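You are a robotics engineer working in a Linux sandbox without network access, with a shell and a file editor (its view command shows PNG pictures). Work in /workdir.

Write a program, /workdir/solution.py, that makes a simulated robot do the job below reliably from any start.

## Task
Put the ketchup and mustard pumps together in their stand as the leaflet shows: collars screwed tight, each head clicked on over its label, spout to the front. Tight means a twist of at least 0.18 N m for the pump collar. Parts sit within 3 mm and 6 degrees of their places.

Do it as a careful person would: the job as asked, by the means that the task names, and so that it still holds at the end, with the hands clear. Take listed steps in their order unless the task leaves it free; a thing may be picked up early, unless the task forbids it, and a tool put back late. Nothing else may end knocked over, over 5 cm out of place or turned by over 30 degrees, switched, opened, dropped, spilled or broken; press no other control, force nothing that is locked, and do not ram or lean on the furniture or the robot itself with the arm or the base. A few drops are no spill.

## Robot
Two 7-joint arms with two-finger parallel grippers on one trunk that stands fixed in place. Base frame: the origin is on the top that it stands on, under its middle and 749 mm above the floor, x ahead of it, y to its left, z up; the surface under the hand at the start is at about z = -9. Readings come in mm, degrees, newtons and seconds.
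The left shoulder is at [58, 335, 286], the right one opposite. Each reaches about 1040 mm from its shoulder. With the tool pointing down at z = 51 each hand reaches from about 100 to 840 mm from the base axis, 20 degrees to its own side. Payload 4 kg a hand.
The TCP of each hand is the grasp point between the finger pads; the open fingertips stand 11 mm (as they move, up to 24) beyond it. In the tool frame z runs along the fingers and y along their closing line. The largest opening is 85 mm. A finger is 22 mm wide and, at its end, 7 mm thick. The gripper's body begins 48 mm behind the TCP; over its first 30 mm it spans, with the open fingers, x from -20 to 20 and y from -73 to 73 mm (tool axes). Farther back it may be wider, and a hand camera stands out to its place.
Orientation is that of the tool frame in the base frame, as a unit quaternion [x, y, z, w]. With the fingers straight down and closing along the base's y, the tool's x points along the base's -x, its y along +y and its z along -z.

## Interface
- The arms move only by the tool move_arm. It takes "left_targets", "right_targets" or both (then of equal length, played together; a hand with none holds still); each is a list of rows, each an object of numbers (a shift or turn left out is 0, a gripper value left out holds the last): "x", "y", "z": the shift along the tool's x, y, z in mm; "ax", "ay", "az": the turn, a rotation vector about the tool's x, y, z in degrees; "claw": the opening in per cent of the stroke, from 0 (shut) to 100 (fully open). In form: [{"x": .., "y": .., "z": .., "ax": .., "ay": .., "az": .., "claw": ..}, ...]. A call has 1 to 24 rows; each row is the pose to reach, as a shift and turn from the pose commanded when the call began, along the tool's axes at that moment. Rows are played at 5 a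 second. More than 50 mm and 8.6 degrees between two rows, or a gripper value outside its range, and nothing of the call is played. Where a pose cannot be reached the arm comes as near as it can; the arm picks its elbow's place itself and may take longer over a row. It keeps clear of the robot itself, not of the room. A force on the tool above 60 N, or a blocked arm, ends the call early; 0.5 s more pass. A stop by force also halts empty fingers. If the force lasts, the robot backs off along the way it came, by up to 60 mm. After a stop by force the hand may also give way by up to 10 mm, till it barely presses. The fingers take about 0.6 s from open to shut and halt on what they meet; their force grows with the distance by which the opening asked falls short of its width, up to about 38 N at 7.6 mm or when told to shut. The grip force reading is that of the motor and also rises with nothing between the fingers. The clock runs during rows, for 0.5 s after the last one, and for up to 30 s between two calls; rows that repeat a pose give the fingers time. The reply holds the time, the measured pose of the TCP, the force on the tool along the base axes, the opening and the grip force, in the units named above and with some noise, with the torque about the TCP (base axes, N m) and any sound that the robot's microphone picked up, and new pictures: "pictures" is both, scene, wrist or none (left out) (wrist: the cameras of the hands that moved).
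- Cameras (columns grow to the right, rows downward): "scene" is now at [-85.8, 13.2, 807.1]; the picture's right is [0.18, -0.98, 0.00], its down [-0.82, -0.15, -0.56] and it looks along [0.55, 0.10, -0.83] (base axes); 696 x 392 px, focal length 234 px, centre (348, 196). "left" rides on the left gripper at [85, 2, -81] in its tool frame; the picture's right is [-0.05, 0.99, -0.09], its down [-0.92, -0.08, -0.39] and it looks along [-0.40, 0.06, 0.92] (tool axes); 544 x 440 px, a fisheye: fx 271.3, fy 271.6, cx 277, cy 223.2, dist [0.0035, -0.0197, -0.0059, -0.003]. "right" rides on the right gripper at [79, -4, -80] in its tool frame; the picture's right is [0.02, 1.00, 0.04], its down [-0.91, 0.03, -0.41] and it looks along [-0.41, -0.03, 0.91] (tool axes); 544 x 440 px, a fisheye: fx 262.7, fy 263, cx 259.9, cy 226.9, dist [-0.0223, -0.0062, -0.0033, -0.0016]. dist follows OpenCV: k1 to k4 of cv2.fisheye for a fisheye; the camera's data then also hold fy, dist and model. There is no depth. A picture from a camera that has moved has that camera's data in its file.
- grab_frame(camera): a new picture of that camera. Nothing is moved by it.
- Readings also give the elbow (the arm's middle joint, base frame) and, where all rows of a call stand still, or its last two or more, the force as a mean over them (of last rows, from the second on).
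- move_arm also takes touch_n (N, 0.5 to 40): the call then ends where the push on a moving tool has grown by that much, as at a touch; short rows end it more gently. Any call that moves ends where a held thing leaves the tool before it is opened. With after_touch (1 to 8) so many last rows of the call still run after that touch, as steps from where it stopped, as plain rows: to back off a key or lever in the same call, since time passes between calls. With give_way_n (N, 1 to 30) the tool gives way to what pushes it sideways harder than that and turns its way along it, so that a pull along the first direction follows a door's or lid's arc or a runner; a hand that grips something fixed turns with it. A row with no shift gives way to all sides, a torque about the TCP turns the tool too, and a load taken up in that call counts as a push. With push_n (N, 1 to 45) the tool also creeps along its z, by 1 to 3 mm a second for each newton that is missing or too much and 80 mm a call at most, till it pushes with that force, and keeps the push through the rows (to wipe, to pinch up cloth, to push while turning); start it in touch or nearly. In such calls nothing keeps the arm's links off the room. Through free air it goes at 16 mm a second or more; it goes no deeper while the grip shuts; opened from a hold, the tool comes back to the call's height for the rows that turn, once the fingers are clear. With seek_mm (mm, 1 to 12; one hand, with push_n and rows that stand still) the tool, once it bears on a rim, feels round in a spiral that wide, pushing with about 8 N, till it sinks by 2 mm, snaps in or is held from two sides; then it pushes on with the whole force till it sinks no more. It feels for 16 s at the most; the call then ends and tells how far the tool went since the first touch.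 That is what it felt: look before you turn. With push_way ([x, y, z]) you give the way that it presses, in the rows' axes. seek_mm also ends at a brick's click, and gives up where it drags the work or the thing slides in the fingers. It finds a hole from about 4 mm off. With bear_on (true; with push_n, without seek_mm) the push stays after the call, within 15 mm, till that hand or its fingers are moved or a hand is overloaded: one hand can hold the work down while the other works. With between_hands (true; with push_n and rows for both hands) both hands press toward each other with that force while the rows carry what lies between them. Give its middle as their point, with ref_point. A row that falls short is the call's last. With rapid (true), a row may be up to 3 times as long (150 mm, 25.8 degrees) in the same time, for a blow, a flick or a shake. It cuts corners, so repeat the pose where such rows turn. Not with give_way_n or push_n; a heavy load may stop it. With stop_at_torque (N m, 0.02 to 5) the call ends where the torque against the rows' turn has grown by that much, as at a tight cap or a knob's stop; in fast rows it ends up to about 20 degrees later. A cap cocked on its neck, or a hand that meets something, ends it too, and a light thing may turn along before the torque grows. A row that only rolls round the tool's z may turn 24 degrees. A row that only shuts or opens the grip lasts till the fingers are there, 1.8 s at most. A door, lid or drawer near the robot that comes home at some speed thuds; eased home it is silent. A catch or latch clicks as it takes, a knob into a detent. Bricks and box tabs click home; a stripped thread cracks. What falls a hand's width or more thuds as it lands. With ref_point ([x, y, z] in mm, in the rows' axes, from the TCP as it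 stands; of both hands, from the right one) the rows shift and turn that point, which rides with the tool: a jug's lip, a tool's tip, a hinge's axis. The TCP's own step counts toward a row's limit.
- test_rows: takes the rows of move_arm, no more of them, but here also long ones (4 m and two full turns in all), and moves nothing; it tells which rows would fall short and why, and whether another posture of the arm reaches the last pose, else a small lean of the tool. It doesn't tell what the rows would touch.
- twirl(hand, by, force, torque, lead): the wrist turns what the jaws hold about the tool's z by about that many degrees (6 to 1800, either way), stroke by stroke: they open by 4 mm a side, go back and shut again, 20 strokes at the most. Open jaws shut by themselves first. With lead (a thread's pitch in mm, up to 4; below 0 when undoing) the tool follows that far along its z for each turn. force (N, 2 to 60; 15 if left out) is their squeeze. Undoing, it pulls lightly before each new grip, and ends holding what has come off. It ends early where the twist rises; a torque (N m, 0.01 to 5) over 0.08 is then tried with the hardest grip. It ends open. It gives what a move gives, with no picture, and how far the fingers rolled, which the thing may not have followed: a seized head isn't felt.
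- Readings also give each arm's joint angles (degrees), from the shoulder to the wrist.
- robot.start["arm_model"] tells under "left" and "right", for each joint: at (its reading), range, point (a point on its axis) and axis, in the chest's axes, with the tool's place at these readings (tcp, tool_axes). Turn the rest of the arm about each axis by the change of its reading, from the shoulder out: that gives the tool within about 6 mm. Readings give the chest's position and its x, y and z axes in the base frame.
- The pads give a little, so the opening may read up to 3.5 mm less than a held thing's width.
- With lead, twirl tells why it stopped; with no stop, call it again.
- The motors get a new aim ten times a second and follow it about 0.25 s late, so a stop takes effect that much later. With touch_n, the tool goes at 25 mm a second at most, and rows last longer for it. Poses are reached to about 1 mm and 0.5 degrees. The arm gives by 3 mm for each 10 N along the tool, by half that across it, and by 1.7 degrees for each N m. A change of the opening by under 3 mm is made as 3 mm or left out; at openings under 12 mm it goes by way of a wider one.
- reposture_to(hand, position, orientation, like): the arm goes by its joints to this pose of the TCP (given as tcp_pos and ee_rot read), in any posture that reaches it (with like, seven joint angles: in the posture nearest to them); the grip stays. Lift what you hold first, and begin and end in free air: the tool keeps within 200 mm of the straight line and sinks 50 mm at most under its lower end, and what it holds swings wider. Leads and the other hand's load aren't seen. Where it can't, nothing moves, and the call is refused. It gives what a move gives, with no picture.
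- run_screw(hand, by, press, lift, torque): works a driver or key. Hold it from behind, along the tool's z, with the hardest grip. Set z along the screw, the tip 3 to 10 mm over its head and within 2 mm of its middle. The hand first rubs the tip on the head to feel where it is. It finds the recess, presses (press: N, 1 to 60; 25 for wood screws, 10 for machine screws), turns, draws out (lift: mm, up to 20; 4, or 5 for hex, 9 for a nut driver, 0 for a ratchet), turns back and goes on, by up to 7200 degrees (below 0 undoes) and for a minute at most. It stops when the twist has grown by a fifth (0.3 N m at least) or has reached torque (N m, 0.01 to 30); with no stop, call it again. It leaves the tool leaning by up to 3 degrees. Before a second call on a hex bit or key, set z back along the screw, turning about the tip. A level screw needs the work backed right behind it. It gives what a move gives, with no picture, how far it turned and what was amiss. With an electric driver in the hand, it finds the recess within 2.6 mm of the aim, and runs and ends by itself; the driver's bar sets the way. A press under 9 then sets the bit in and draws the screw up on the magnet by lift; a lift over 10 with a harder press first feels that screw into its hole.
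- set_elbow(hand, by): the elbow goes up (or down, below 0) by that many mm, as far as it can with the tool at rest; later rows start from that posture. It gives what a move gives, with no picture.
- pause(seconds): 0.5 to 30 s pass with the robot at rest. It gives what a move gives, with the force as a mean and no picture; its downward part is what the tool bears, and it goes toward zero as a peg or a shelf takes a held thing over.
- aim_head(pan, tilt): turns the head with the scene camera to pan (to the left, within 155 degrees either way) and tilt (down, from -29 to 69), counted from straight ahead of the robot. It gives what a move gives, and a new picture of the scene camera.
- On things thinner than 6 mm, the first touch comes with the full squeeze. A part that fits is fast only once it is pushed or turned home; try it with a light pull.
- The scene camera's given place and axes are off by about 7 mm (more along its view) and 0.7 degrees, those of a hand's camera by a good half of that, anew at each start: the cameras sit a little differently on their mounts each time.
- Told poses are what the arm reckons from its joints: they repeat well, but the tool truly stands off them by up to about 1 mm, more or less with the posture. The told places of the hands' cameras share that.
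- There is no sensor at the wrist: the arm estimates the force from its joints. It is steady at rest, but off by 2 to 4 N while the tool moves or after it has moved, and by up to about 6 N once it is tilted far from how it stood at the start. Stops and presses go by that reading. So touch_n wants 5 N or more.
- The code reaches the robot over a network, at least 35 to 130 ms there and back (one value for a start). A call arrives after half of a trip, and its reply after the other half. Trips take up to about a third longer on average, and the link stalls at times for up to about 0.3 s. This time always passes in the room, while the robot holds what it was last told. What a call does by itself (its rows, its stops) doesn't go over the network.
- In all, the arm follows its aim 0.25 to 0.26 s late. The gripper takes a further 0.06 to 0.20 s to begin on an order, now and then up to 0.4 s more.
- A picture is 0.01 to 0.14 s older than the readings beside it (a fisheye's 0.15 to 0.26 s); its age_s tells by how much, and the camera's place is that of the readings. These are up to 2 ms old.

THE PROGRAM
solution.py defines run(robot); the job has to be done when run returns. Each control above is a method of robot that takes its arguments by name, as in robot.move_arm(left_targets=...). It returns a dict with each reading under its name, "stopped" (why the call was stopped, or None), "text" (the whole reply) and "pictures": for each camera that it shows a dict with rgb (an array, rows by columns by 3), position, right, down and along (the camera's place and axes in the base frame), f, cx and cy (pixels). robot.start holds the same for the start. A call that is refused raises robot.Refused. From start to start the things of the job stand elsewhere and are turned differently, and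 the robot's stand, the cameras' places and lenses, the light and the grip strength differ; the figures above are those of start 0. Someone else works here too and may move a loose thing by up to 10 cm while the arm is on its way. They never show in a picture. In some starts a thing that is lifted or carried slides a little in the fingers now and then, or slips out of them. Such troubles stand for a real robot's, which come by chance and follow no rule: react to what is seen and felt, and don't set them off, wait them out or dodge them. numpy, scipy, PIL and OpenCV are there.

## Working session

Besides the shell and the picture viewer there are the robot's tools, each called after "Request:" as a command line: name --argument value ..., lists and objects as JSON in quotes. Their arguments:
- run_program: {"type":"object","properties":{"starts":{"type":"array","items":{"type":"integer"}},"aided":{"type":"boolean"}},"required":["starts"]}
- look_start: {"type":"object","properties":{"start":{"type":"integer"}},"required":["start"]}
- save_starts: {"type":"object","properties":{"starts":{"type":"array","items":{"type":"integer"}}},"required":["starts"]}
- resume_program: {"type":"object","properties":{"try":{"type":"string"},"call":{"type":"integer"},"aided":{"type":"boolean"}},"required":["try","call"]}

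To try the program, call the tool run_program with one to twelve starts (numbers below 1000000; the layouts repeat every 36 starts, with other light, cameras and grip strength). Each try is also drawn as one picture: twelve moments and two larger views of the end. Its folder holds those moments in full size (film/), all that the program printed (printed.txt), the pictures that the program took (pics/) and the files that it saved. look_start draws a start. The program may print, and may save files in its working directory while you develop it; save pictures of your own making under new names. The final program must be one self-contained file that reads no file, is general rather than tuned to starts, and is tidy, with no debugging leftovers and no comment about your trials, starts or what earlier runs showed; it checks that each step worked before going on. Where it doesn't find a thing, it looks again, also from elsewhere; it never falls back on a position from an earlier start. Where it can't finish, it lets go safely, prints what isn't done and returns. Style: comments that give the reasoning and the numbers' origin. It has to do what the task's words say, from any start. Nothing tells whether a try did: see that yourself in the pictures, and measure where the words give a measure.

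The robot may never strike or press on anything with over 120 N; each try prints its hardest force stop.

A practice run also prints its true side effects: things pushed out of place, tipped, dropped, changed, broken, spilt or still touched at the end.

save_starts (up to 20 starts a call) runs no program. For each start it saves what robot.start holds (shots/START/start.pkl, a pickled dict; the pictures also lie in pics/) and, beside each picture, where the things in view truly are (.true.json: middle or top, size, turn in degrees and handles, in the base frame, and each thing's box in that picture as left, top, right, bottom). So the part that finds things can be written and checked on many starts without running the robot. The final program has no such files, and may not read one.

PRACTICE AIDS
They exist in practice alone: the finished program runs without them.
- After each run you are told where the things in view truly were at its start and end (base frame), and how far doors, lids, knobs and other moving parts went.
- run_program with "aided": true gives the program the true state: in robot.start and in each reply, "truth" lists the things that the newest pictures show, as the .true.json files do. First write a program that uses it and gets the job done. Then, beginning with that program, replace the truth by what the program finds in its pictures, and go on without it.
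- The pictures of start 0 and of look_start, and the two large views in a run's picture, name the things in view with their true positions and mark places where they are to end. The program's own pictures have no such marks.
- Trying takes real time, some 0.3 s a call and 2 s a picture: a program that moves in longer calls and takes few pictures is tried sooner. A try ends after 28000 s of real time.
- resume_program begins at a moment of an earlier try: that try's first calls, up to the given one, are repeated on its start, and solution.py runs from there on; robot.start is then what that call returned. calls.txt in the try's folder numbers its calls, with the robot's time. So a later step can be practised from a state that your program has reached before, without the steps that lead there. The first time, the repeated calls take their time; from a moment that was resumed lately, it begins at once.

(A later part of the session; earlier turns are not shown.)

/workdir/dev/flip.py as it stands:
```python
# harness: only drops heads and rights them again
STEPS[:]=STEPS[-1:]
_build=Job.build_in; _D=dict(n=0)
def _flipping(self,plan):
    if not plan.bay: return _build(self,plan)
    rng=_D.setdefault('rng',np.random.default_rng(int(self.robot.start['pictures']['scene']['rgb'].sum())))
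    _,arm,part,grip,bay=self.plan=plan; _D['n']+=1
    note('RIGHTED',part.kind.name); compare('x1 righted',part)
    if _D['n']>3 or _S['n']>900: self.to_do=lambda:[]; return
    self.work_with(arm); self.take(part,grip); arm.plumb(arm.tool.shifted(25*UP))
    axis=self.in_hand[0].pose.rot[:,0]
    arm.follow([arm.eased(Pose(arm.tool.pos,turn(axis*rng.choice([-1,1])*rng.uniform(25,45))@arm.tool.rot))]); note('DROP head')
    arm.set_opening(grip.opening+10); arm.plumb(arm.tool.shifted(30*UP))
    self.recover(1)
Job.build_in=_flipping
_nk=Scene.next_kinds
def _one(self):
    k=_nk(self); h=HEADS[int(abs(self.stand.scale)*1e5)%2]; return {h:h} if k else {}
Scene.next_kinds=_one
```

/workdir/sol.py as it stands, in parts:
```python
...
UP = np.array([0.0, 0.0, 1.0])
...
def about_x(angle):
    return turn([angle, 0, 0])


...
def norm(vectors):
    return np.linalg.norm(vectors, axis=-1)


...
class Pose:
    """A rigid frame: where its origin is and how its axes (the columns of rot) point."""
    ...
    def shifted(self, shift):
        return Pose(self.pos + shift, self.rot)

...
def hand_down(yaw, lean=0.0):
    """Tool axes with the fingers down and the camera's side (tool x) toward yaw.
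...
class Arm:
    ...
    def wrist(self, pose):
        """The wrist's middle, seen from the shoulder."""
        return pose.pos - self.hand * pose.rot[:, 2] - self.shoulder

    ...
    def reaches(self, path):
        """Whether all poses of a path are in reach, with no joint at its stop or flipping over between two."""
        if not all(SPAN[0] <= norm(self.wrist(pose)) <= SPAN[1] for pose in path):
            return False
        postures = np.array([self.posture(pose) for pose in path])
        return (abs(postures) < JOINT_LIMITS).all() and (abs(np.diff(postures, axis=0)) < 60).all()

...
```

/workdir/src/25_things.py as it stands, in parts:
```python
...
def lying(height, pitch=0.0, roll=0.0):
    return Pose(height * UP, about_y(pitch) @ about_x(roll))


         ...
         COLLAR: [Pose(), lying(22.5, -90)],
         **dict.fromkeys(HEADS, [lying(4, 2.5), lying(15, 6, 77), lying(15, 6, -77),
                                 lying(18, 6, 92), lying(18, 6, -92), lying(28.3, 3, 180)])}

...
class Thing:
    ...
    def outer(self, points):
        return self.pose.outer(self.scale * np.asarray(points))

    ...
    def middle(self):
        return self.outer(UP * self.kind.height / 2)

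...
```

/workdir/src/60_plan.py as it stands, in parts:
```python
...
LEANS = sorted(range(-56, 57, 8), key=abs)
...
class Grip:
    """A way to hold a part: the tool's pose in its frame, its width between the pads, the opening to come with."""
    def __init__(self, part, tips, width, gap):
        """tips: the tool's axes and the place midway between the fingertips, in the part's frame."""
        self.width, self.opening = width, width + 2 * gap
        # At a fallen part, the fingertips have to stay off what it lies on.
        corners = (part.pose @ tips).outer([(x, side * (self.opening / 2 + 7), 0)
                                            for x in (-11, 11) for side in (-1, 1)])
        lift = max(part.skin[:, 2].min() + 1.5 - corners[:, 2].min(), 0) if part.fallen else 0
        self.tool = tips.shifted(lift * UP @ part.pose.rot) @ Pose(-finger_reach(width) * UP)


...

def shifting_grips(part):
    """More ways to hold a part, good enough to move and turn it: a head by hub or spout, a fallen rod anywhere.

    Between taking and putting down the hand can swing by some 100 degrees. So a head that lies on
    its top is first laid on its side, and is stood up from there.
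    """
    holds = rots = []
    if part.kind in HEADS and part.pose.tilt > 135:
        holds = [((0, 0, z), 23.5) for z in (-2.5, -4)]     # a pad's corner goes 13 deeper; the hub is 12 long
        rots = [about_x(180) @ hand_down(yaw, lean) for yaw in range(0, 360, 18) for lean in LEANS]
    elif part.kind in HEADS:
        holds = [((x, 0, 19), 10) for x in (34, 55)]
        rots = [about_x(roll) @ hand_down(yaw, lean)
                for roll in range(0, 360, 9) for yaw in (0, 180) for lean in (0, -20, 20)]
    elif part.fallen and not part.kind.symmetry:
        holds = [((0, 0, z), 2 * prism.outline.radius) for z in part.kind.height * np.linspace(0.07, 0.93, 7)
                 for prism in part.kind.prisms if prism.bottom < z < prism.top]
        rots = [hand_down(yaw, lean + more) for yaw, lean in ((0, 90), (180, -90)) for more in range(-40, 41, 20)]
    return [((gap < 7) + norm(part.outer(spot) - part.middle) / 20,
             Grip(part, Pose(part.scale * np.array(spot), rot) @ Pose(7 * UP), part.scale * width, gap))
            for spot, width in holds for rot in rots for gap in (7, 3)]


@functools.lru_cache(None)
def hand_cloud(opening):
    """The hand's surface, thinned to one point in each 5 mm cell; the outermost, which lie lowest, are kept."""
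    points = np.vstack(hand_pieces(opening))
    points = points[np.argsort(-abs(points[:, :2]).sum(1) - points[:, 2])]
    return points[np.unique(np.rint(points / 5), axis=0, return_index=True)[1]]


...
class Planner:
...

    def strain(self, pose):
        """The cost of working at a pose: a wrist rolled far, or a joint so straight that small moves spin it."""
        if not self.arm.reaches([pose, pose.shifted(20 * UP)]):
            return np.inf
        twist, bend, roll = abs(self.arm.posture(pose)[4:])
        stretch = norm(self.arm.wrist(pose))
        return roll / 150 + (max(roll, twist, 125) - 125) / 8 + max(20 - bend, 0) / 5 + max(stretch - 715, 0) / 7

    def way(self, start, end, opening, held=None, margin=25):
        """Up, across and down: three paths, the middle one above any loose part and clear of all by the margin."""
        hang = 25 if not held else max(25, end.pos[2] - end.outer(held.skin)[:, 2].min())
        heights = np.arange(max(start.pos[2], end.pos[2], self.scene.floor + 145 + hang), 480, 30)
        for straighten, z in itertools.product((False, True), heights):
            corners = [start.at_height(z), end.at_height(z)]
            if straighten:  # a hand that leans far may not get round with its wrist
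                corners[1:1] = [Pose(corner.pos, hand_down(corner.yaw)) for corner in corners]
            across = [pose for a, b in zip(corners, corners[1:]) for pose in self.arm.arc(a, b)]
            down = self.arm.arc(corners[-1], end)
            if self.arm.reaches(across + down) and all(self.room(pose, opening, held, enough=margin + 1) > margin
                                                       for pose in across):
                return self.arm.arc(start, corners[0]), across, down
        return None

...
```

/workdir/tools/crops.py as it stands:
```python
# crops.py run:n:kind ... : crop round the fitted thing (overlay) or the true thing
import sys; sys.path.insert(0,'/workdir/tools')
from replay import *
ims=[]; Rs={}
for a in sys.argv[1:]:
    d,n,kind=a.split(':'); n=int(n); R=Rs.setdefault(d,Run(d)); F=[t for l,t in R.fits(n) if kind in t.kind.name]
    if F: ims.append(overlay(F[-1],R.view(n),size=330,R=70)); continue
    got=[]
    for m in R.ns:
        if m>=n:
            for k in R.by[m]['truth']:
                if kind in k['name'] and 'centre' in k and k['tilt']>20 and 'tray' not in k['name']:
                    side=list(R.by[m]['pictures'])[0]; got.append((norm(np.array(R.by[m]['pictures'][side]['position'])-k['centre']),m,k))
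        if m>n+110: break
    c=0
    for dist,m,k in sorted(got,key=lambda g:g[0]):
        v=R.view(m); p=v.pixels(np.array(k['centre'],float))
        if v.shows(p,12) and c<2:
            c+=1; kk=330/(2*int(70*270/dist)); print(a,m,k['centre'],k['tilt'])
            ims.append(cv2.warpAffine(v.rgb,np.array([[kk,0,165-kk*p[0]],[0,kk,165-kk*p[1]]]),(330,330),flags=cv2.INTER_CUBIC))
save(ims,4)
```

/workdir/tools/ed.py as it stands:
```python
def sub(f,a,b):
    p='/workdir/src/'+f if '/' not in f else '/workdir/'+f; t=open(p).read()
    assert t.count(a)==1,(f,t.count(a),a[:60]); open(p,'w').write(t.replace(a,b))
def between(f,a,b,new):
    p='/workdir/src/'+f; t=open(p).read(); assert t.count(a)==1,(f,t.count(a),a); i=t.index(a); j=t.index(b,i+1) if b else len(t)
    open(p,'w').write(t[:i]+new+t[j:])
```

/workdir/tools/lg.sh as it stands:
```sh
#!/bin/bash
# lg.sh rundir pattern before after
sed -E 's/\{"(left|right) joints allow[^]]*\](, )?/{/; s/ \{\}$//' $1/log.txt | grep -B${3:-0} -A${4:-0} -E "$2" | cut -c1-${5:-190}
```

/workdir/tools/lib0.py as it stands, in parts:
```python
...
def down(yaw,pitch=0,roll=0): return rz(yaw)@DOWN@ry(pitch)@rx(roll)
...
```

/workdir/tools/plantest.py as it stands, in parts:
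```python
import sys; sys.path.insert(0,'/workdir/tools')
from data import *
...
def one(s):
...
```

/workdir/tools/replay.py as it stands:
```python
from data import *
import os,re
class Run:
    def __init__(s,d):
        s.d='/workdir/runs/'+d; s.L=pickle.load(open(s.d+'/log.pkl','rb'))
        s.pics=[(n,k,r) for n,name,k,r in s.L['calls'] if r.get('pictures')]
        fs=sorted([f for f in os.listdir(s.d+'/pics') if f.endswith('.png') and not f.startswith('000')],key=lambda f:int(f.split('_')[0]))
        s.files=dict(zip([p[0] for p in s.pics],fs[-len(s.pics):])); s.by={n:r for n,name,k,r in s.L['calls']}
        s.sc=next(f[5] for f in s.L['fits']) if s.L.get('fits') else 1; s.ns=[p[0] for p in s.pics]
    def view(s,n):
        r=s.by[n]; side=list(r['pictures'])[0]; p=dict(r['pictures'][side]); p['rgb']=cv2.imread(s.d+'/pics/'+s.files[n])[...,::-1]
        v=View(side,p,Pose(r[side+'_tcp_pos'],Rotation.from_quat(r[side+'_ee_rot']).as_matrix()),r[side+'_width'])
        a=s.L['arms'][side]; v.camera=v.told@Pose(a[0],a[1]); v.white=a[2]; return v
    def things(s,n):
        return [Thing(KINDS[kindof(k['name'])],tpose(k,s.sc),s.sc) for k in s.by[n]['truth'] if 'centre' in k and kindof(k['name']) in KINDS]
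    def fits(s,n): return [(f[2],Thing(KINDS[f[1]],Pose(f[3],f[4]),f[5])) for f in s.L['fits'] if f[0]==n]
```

```bash
cd /workdir && python3 tools/crops.py 027_start150:118:mustard 027_start153:120:ketchup 027_start144:171:mustard 027_start144:330:mustard 027_start171:192:ketchup 027_start171:314:ketchup 2>&1 | head; tail -2 tools/crops.py; tools/lg.sh runs/027_start171 "can.t go that" 7 0 230 | head -10; tools/lg.sh runs/027_start144 "SETBACK the left arm did" 9 0 130 | head -10
```

```text
027_start150:118:mustard 201 [586.0, 350.0, 15.0] 90
027_start150:118:mustard 135 [586.0, 350.0, 15.0] 90
027_start153:120:ketchup 136 [537.0, -237.0, 8.0] 80
027_start153:120:ketchup 121 [537.0, -237.0, 8.0] 80
            ims.append(cv2.warpAffine(v.rgb,np.array([[kk,0,165-kk*p[0]],[0,kk,165-kk*p[1]]]),(330,330),flags=cv2.INTER_CUBIC))
save(ims,4)
    credible tray socket [(([672., 351., -0.]), 0, (1.0)), (([622., -83., -0.]), 0, (1.08)), (([611., 355., 1.]), 0, (0.67))]
    PLAN ketchup head right None cost 13.6 lean 31/48 width 10 open 24
359 555.3 l move 22  [375.2, 615.8, 327.0] w 84.8 F [-0.4, -0.7, -3.4] 
361 557.4 r move 5  [375.1, -614.5, 451.5] w 85.2 F [-1.7, 2.9, 0.0] 
363 561.6 r move 17  [639.4, -125.9, 451.3] w 23.6 F [-1.0, 2.5, 1.0] 
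365 565.7 r move 17  [354.5, 368.2, 450.2] w 23.6 F [-3.2, 3.2, 1.0] 
    right hand would fall short: row 1, 2, 3, 4 (row 1: the arm would meet the other arm; short by 11.0 mm and 2.0 degrees; another posture of the arm reaches the last pose)
    SETBACK the right arm can't go that way
--
    credible tray socket [(([453., 504., 0.]), 0, (0.51)), (([673., 351., -0.]), 0, (1.09))]
    mustard head x1 0.69 moved [ 0.3 -0.6 -0.6] err [ 0.8 -0.4 1.2] yaw 18.5 tilt 98.4/99
332 496.6 l move 3  [265.2, 374.3, 62.2] w 23.7 F [-0.8, -2.1, 1.4] 
333 499.2 l move 10 {'touch_n': 8} [266.4, 376.1, 26.6] w 23.9 F [0.7, 0.0, 3.9] 
334 500.6 l move 2  [265.3, 374.9, 25.8] w 9.6 F [0.2, -1.8, 0.5] 
336 502.4 l move 5  [265.5, 375.4, 57.9] w 9.6 F [-0.4, -0.8, -2.8] 
    SETBACK the mustard head lay so that it has to be put down and gripped anew
337 503.4 l move 2  [265.6, 375.2, 57.7] w 9.6 F [-0.4, -0.8, -2.8] 
339 506.1 l move 6  [265.5, 375.2, 165.2] w 9.6 F [-0.2, -1.7, -2.2] 
341 509.3 l move 16  [443.1, 304.0, 165.5] w 0.0 F [0.3, 0.8, -0.5] {'stopped': 'row 13 (left hand): the held thing left the tool;
    SETBACK the left arm did not get through: stopped in row 13 (left hand): the held thing left the tool; the commanded pose is n
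```

```bash
cd /workdir && grep -n "def save" -A4 tools/data.py | cut -c1-200; tools/lg.sh runs/027_start144 "SETBACK the left arm did" 0 8 150 | head -9
```

```text
8:def save(ims,cols,f='/workdir/m.png'):
9-    h=max(i.shape[0] for i in ims); w=max(i.shape[1] for i in ims)
10-    W=np.zeros((h*((len(ims)+cols-1)//cols),w*cols,3),np.uint8)
11-    for k,i in enumerate(ims):
12-        if i.ndim==2: i=np.dstack([i]*3)
    SETBACK the left arm did not get through: stopped in row 13 (left hand): the held thing left the tool; the commanded pose is now the measured one
342 510.4 l move 2  [443.1, 304.4, 165.7] w 0.0 F [0.4, 0.9, -1.0] {'heard': 'thud, thud'}
344 512.5 l move 7  [442.5, 303.9, 365.1] w 0.0 F [-0.7, 0.9, -1.9] 
345 519.3 l repo 0  [442.1, 304.2, 365.0] w 0.0 F [0.2, -0.8, -0.8] 
347 521.1 l move 5  [349.7, 268.2, 315.9] w 84.8 F [2.2, -0.3, -1.1] 
348 522.0 l move 1 {'pictures': 'wrist'} [349.8, 268.4, 315.6] w 84.8 F [2.2, -0.3, -1.3] 
350 524.0 l move 6  [349.9, 401.0, 314.8] w 84.8 F [1.2, -1.1, -1.2] 
351 524.8 l move 1 {'pictures': 'wrist'} [349.9, 401.1, 314.7] w 84.8 F [1.1, -1.2, -1.0] 
353 526.9 l move 6  [490.9, 457.0, 314.6] w 84.8 F [-0.5, -0.2, -1.2] 
```

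View /workdir/m.png

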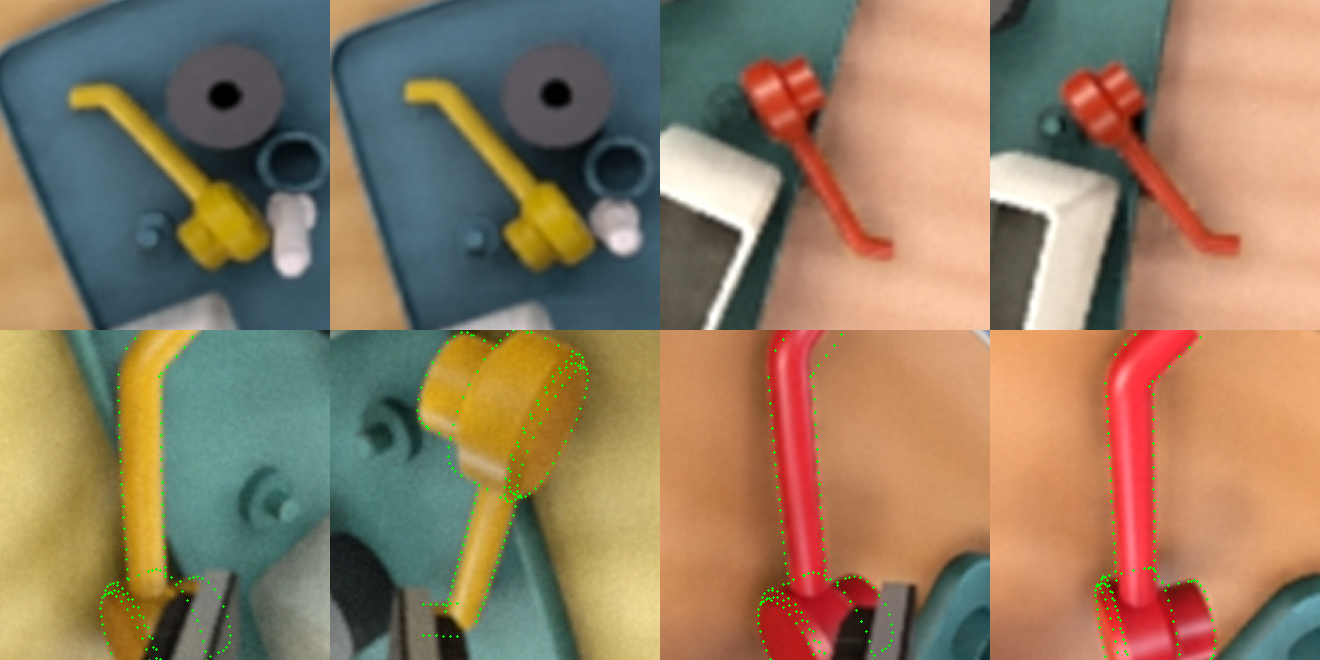

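```bash
cd /workdir && cat > /tmp/e7.py <<'E'
import sys; sys.path.insert(0,'/workdir/tools')
from ed import *
sub('25_things.py','''lying(15, 6, 77), lying(15, 6, -77),
                                 lying(18, 6, 92), lying(18, 6, -92),''','''lying(11, 5.5, 66), lying(11, 5.5, -66),
                                 lying(17.5, 8, 90), lying(17.5, 8, -90),''')
f='60_plan.py'
between(f,'def shifting_grips(part):','@functools.lru_cache(None)\ndef hand_cloud','''def shifting_grips(part):
    """More ways to hold a head or a fallen rod, good enough to move and turn it.

    Near the table the hand can swing only so far between taking and putting down. So a head is
    righted in stages: by its hub from its top onto its rim, by its flat faces onto its hub's
    edge, and from there upright by its spout.
    """
    holds = []  # where the pads' middle line crosses the part, its width there, and the tool's axes
    if part.kind in HEADS and part.pose.tilt > 135:     # a leaning pad's corner goes 13 deeper; the hub is 12 long
        holds = [((0, 0, z), 23.5, about_x(180) @ hand_down(yaw, lean))
                 for z in (-2.5, -4) for yaw in range(0, 360, 18) for lean in LEANS]
    elif part.kind in HEADS:
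        places = [((0, 0, 13.75), 27.5, roll) for roll in (90, 270)]
        places += [((x, 0, 19), 10, roll) for x in (34, 55) for roll in range(0, 360, 9)]
        holds = [(spot, width, about_x(roll) @ hand_down(yaw, lean))
                 for spot, width, roll in places for yaw in (0, 180) for lean in (0, -20, 20)]
    elif part.fallen and not part.kind.symmetry:
        holds = [((0, 0, z), 2 * prism.outline.radius, hand_down(yaw, lean + more))
                 for z in part.kind.height * np.linspace(0.07, 0.93, 7)
                 for prism in part.kind.prisms if prism.bottom < z < prism.top
                 for yaw, lean in ((0, 90), (180, -90)) for more in range(-40, 41, 20)]
    choices = []
    for (spot, width, rot), gap in itertools.product(holds, (7, 3)):
        grip = Grip(part, Pose(part.scale * np.array(spot), rot) @ Pose(7 * UP), part.scale * width, gap)
        # The tips should go 7 past the middle. A round thing that they barely pass is squeezed out like a pip.
        choices.append(((gap < 7) + grip.lift ** 2 / 2 + norm(part.outer(spot) - part.middle) / 20, grip))
    return choices


''')
sub(f,'''        lift = max(part.skin''','''        self.lift = max(part.skin''')
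sub(f,'''tips.shifted(lift * UP''','''tips.shifted(self.lift * UP''')
between(f,'    def strain(self, pose):','    def way(','''    def strain(self, pose):
        """The cost of working at a pose: a wrist rolled far, a wrist or elbow so straight that small moves
        spin it, or an arm swung far across, toward the other one."""
        if not self.arm.reaches([pose, pose.shifted(20 * UP)]):
            return np.inf
        posture, stretch = self.arm.posture(pose), norm(self.arm.wrist(pose))
        twist, bend, roll = abs(posture[4:])
        return (roll / 150 + (max(roll, twist, 125) - 125) / 8 + max(20 - bend, 0) / 5 + max(stretch - 715, 0) / 7
                + max(posture[0] - 55, 0) / 3)

''')
sub('dev/flip.py',"_D['n']>3 or _S['n']>900","_D['n']>3 or _S['n']>700")
E
python3 /tmp/e7.py && echo "SETBACKS_IN_A_ROW=6" >> dev/flip.py && tools/build.sh dev/log.py dev/flip.py && timeout 400 python3 tools/plantest.py head 1 2>&1 | head -24; timeout 170 python3 tools/plantest.py barrel,spring,plunger 0 2>&1 | grep -o -E "(ba|sp|pl)1:[^ ]*" | grep -c -E "NO|>$"
```

```text
0: [jar c4] he3:s14(66,30)>s11(2,24)>3 he2:s20(2,29)>4 16s worst 10
1: [jar c5] [must c3] he5:s22(90,8)>s14(66,30)>s11(2,16)>0 [ketc c3] he2:s27(66,30)>s11(2,13)>2 43s worst 22
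2: [must c4] he5:s23(90,14)>s14(66,30)>s11(2,10)>1 he1:s29(2,2)>1 26s worst 21
3: [jar c5] [spri c3] he4:s42(66,30)>s12(2,25)>3 he5:s23(90,12)>s14(66,30)>s12(2,24)>0 39s worst 18
4: he5:s22(90,19)>s14(66,30)>s12(2,30)>1 he1:s12(2,14)>1 25s worst 19
5: [barr c3] [spri c4] he3:s15(66,30)>s11(2,22)>1 [ketc c8] he3:s33(66,30)>s11(2,19)>1 39s worst 11
6: he4:s14(66,30)>s12(2,20)>2 he3:s14(66,30)>s12(2,15)>1 23s worst 10
7: [spri c3] he4:s20(66,24)>s12(2,27)>2 [ketc c5] he2:s26(66,30)>s12(2,25)>1 23s worst 10
8: [jar c8] [coll c6] he3:s21(66,30)>s12(2,20)>0 he5:s23(90,11)>s14(66,30)>s12(2,15)>3 36s worst 21
9: he5:s31(90,21)>s14(66,30)>s12(2,30)>2 he5:s22(90,13)>s14(66,30)>s12(2,30)>1 47s worst 21
10: [jar c6] [coll c4] he1:s12(2,30)>0 he1:NOGRIP 8s worst 1
11: [jar c6] he4:s14(66,30)>s12(2,23)>3 [must c7] he2:s29(66,25)>s12(2,21)>3 27s worst 11
12: [must c5] he5:s38(177,30)>s22(90,6)>s14(66,30)>s11(2,25)> he2:s11(2,22)>3 53s worst 38
13: he1:s19(2,9)>1 he1:s11(2,24)>2 7s worst 2
14: [jar c4] he5:s22(90,14)>s14(66,30)>s13(2,21)>1 he4:s14(66,30)>s13(2,20)>1 33s worst 19
15: [must c4] he3:s20(66,30)>s11(2,23)>2 he3:s38(66,30)>s11(2,20)>4 23s worst 11
16: [jar c7] [barr c3] [must c4] he4:s22(66,30)>s12(2,29)>0 he5:s23(90,12)>s14(66,30)>s12(2,26)>0 32s worst 19
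17: he5:s22(90,12)>s14(66,30)>s12(2,27)>2 he2:s12(2,4)>2 30s worst 25
18 no stand
19: [jar c4] [spri c3] he5:s22(90,12)>s14(66,30)>s11(2,10)>0 he2:s12(2,13)>3 22s worst 17
8
```

```bash
cd /workdir && cat > /tmp/e8.py <<'E'
import sys; sys.path.insert(0,'/workdir/tools')
from ed import *
f='60_plan.py'
between(f,'    def strain(self, pose):','    def way(','''    def strain(self, pose):
        """The cost of working at a pose: a wrist rolled far, a wrist or elbow so straight that small moves
        spin it, or a hand that crosses the table's middle by over 250 mm and crowds the resting arm."""
        if not self.arm.reaches([pose, pose.shifted(20 * UP)]):
            return np.inf
        twist, bend, roll = abs(self.arm.posture(pose)[4:])
        stretch, across = norm(self.arm.wrist(pose)), -self.arm.sign * pose.pos[1]
        return (roll / 150 + (max(roll, twist, 125) - 125) / 8 + max(20 - bend, 0) / 5 + max(stretch - 715, 0) / 7
                + max(across - 250, 0) / 20)

''')
E
python3 /tmp/e8.py && tools/build.sh dev/log.py dev/flip.py
```

```text
(no output)
```

Request:
run_program --starts '[180,182,184,207]' --aided true

```text
start 180: the program ran to its end; ended at 385 s after 275 calls; force stops 0; side effects: none; picture: runs/028_start180/film.png
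truly, at the start (base frame, mm): sauce jar middle [663.0, -295.0, 44.0], turned -62.0 degrees; pump lid middle [625.0, -213.0, 8.0], turned 126.0 degrees; pump barrel middle [576.0, -136.0, 51.0], turned 50.0 degrees; pump spring middle [668.0, -69.0, 20.0], turned 55.0 degrees; pump plunger middle [711.0, -176.0, 43.0], turned 6.0 degrees; sauce jar middle [197.0, 253.0, 44.0], turned -59.0 degrees; pump lid middle [254.0, 167.0, 8.0], turned -146.0 degrees; pump barrel middle [352.0, 208.0, 55.0], turned 151.0 degrees; pump spring middle [370.0, 97.0, 20.0], turned -87.0 degrees; pump plunger middle [317.0, 261.0, 43.0], turned 44.0 degrees; pump collar middle [782.0, -188.0, 8.0], turned 124.0 degrees; ketchup pump head middle [782.0, -240.0, 13.0], turned 118.0 degrees; pump collar middle [349.0, 294.0, 8.0], turned -40.0 degrees; mustard pump head middle [302.0, 331.0, 13.0], turned 124.0 degrees; sauce pump stand middle [486.0, -24.0, 20.0], turned 133.0 degrees; mustard pump tray middle [284.0, 239.0, 5.0], turned 124.0 degrees
truly, at the end (base frame, mm): sauce jar middle [663.0, -295.0, 44.0], turned -62.0 degrees; pump lid middle [625.0, -213.0, 8.0], turned 126.0 degrees; pump barrel middle [576.0, -136.0, 51.0], turned 50.0 degrees; pump spring middle [668.0, -69.0, 20.0], turned 55.0 degrees; pump plunger middle [711.0, -176.0, 43.0], turned 6.0 degrees; sauce jar middle [197.0, 253.0, 44.0], turned -59.0 degrees; pump lid middle [254.0, 167.0, 8.0], turned -146.0 degrees; pump barrel middle [352.0, 208.0, 55.0], turned 151.0 degrees; pump spring middle [370.0, 97.0, 20.0], turned -87.0 degrees; pump plunger middle [317.0, 261.0, 43.0], turned 44.0 degrees; pump collar middle [782.0, -188.0, 8.0], turned 124.0 degrees; ketchup pump head middle [772.0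, -221.0, 8.0], turned -99.0 degrees; pump collar middle [349.0, 294.0, 8.0], turned -40.0 degrees; mustard pump head middle [302.0, 331.0, 13.0], turned 124.0 degrees; sauce pump leaflet middle [435.0, -430.0, 123.0], turned 116.0 degrees
Setback: no ketchup head is in sight and in reach.
Setback: no ketchup head is in sight and in reach.
Setback: no ketchup head is in sight and in reach.
Setback: no ketchup head is in sight and in reach.
Setback: no ketchup head is in sight and in reach.
Setback: no ketchup head is in sight and in reach.
Not done: building in the mustard pump's head; building in the ketchup pump's head.

start 182: the program ran to its end; ended at 718 s after 444 calls; force stops 0; side effects: none; picture: runs/028_start182/film.png
truly, at the start (base frame, mm): sauce jar middle [461.0, -156.0, 46.0], turned 62.0 degrees; pump lid middle [489.0, -57.0, 9.0], turned 64.0 degrees; pump barrel middle [647.0, 14.0, 53.0], turned 64.0 degrees; pump spring middle [591.0, -94.0, 26.0], turned 174.0 degrees; pump plunger middle [617.0, -211.0, 45.0], turned -116.0 degrees; sauce jar middle [468.0, 509.0, 46.0], turned -79.0 degrees; pump lid middle [482.0, 424.0, 9.0], turned -86.0 degrees; pump barrel middle [670.0, 322.0, 53.0], turned -91.0 degrees; pump spring middle [509.0, 326.0, 22.0], turned 165.0 degrees; pump plunger middle [572.0, 463.0, 45.0], turned -15.0 degrees; pump collar middle [645.0, -107.0, 9.0], turned -91.0 degrees; ketchup pump head middle [591.0, -183.0, 14.0], turned 82.0 degrees; pump collar middle [620.0, 462.0, 9.0], turned -74.0 degrees; mustard pump head middle [517.0, 607.0, 6.0], turned -114.0 degrees; sauce pump leaflet middle [231.0, -59.0, 123.0], turned 86.0 degrees; sauce pump stand middle [490.0, 185.0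, 22.0], turned 90.0 degrees
truly, at the end (base frame, mm): sauce jar middle [461.0, -156.0, 46.0], turned 62.0 degrees; pump lid middle [489.0, -57.0, 9.0], turned 64.0 degrees; pump barrel middle [647.0, 14.0, 53.0], turned 64.0 degrees; pump spring middle [592.0, -94.0, 26.0], turned 174.0 degrees; pump plunger middle [616.0, -212.0, 45.0], turned -115.0 degrees; sauce jar middle [468.0, 509.0, 46.0], turned -79.0 degrees; pump lid middle [482.0, 424.0, 9.0], turned -86.0 degrees; pump barrel middle [670.0, 322.0, 53.0], turned -91.0 degrees; pump spring middle [509.0, 326.0, 22.0], turned 165.0 degrees; pump plunger middle [572.0, 463.0, 45.0], turned -15.0 degrees; pump collar middle [645.0, -108.0, 9.0], turned -91.0 degrees; ketchup pump head middle [582.0, -199.0, 13.0], turned 85.0 degrees; pump collar middle [620.0, 462.0, 9.0], turned -74.0 degrees; mustard pump head middle [517.0, 607.0, 6.0], turned -114.0 degrees; mustard pump tray middle [533.0, 463.0, 6.0], turned 91.0 degrees
Setback: no ketchup head is in sight and in reach.
Setback: no ketchup head is in sight and in reach.
Setback: no ketchup head is in sight and in reach.
Setback: no ketchup head is in sight and in reach.
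Setback: no ketchup head is in sight and in reach.
Setback: no ketchup head is in sight and in reach.
Not done: building in the mustard pump's head; building in the ketchup pump's head.

start 184: the program ran to its end; ended at 1106 s after 708 calls; force stops 0; side effects: none; picture: runs/028_start184/film.png
truly, at the start (base frame, mm): sauce jar middle [486.0, -229.0, 42.0], turned 118.0 degrees; pump lid middle [430.0, -130.0, 7.0], turned 117.0 degrees; pump barrel middle [472.0, 17.0, 48.0], turned -124.0 degrees; pump spring middle [381.0, 14.0, 19.0], turned 122.0 degrees; pump plunger middle [521.0, -110.0, 41.0], turned -166.0 degrees; sauce jar middle [474.0, 483.0, 42.0], turned -92.0 degrees; pump lid middle [471.0, 408.0, 7.0], turned -91.0 degrees; pump barrel middle [499.0, 604.0, 48.0], turned -99.0 degrees; pump spring middle [651.0, 307.0, 19.0], turned -61.0 degrees; pump plunger middle [572.0, 448.0, 41.0], turned 47.0 degrees; pump collar middle [593.0, -88.0, 7.0], turned -51.0 degrees; ketchup pump head middle [588.0, -238.0, 6.0], turned 161.0 degrees; pump collar middle [639.0, 461.0, 7.0], turned -20.0 degrees; mustard pump head middle [598.0, 511.0, 12.0], turned 89.0 degrees; mustard pump tray middle [534.0, 449.0, 5.0], turned 89.0 degrees; sauce pump leaflet middle [184.0, -29.0, 119.0], turned 85.0 degrees
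truly, at the end (base frame, mm): sauce jar middle [486.0, -229.0, 42.0], turned 118.0 degrees; pump lid middle [430.0, -130.0, 7.0], turned 117.0 degrees; pump barrel middle [472.0, 17.0, 48.0], turned -124.0 degrees; pump spring middle [381.0, 14.0, 19.0], turned 122.0 degrees; pump plunger middle [521.0, -110.0, 41.0], turned -166.0 degrees; sauce jar middle [474.0, 483.0, 42.0], turned -92.0 degrees; pump lid middle [472.0, 408.0, 7.0], turned -91.0 degrees; pump barrel middle [499.0, 604.0, 48.0], turned -99.0 degrees; pump spring middle [651.0, 307.0, 19.0], turned -61.0 degrees; pump plunger middle [573.0, 448.0, 41.0], turned 48.0 degrees; pump collar middle [593.0, -88.0, 7.0], turned -51.0 degrees; ketchup pump head middle [588.0, -238.0, 6.0], turned 161.0 degrees; pump collar middle [640.0, 462.0, 7.0], turned -20.0 degrees; mustard pump head middle [638.0, 74.0, 4.0], turned 61.0 degrees; mustard pump tray middle [535.0, 449.0, 5.0], turned 89.0 degrees
Setback: no mustard head is in sight and in reach.
Setback: no mustard head is in sight and in reach.
Setback: the mustard head lay so that it has to be put down and gripped anew.
Setback: the mustard head lay so that it has to be put down and gripped anew.
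Setback: the mustard head lay so that it has to be put down and gripped anew.
Setback: the mustard head lay so that it has to be put down and gripped anew.
Setback: the mustard head lay so that it has to be put down and gripped anew.
Setback: the mustard head lay so that it has to be put down and gripped anew.
Both pumps are put together.

start 207: the program ran to its end; ended at 1005 s after 614 calls; force stops 0; side effects: sp head0 on the floor; picture: runs/028_start207/film.png
truly, at the start (base frame, mm): sauce jar middle [453.0, -215.0, 43.0], turned -79.0 degrees; pump lid middle [450.0, -88.0, 7.0], turned -84.0 degrees; pump barrel middle [586.0, -111.0, 54.0], turned 79.0 degrees; pump spring middle [458.0, -9.0, 20.0], turned 95.0 degrees; pump plunger middle [562.0, -147.0, 42.0], turned 132.0 degrees; sauce jar middle [502.0, 457.0, 43.0], turned -91.0 degrees; pump lid middle [508.0, 363.0, 7.0], turned -91.0 degrees; pump barrel middle [532.0, 561.0, 50.0], turned 166.0 degrees; pump spring middle [657.0, 274.0, 20.0], turned -145.0 degrees; pump plunger middle [612.0, 415.0, 42.0], turned -45.0 degrees; pump collar middle [592.0, -185.0, 7.0], turned 7.0 degrees; ketchup pump head middle [448.0, -311.0, 4.0], turned -65.0 degrees; pump collar middle [663.0, 410.0, 7.0], turned 12.0 degrees; mustard pump head middle [637.0, 481.0, 12.0], turned 91.0 degrees; sauce pump leaflet middle [215.0, -62.0, 119.0], turned 97.0 degrees; mustard pump tray middle [573.0, 414.0, 5.0], turned 91.0 degrees
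truly, at the end (base frame, mm): sauce jar middle [452.0, -211.0, 43.0], turned -84.0 degrees; pump lid middle [450.0, -88.0, 7.0], turned -84.0 degrees; pump barrel middle [586.0, -111.0, 54.0], turned 79.0 degrees; pump spring middle [458.0, -9.0, 20.0], turned 95.0 degrees; pump plunger middle [562.0, -147.0, 42.0], turned 132.0 degrees; sauce jar middle [502.0, 457.0, 43.0], turned -91.0 degrees; pump lid middle [508.0, 363.0, 7.0], turned -91.0 degrees; pump barrel middle [532.0, 561.0, 50.0], turned 166.0 degrees; pump spring middle [657.0, 274.0, 20.0], turned -145.0 degrees; pump plunger middle [612.0, 415.0, 42.0], turned -45.0 degrees; pump collar middle [592.0, -185.0, 7.0], turned 7.0 degrees; pump collar middle [663.0, 410.0, 7.0], turned 12.0 degrees; mustard pump head middle [637.0, 481.0, 12.0], turned 91.0 degrees; mustard pump tray middle [573.0, 414.0, 5.0], turned 91.0 degrees
Setback: the ketchup head lay so that it has to be put down and gripped anew.
Setback: the ketchup head lay so that it has to be put down and gripped anew.
Setback: no ketchup head is in sight and in reach.
Setback: no ketchup head is in sight and in reach.
Setback: no ketchup head is in sight and in reach.
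Setback: no ketchup head is in sight and in reach.
Not done: building in the mustard pump's head; building in the ketchup pump's head.
```

```bash
cd /workdir && ls runs | tail -20 && wc -l src/*.py
```

```text
026_start20
026_start21
026_start22
026_start23
026_start24
026_start25
026_start26
026_start27
026_start28
026_start29
027_start144
027_start146
027_start148
027_start150
027_start153
027_start171
028_start180
028_start182
028_start184
028_start207
   121 src/00_head.py
    41 src/05_hand.py
    91 src/10_view.py
    94 src/15_calib.py
    89 src/20_shapes.py
   161 src/25_things.py
   106 src/30_fit.py
    80 src/35_find.py
   234 src/40_scene.py
   202 src/50_arm.py
   239 src/60_plan.py
   463 src/70_job.py
  1921 total
```

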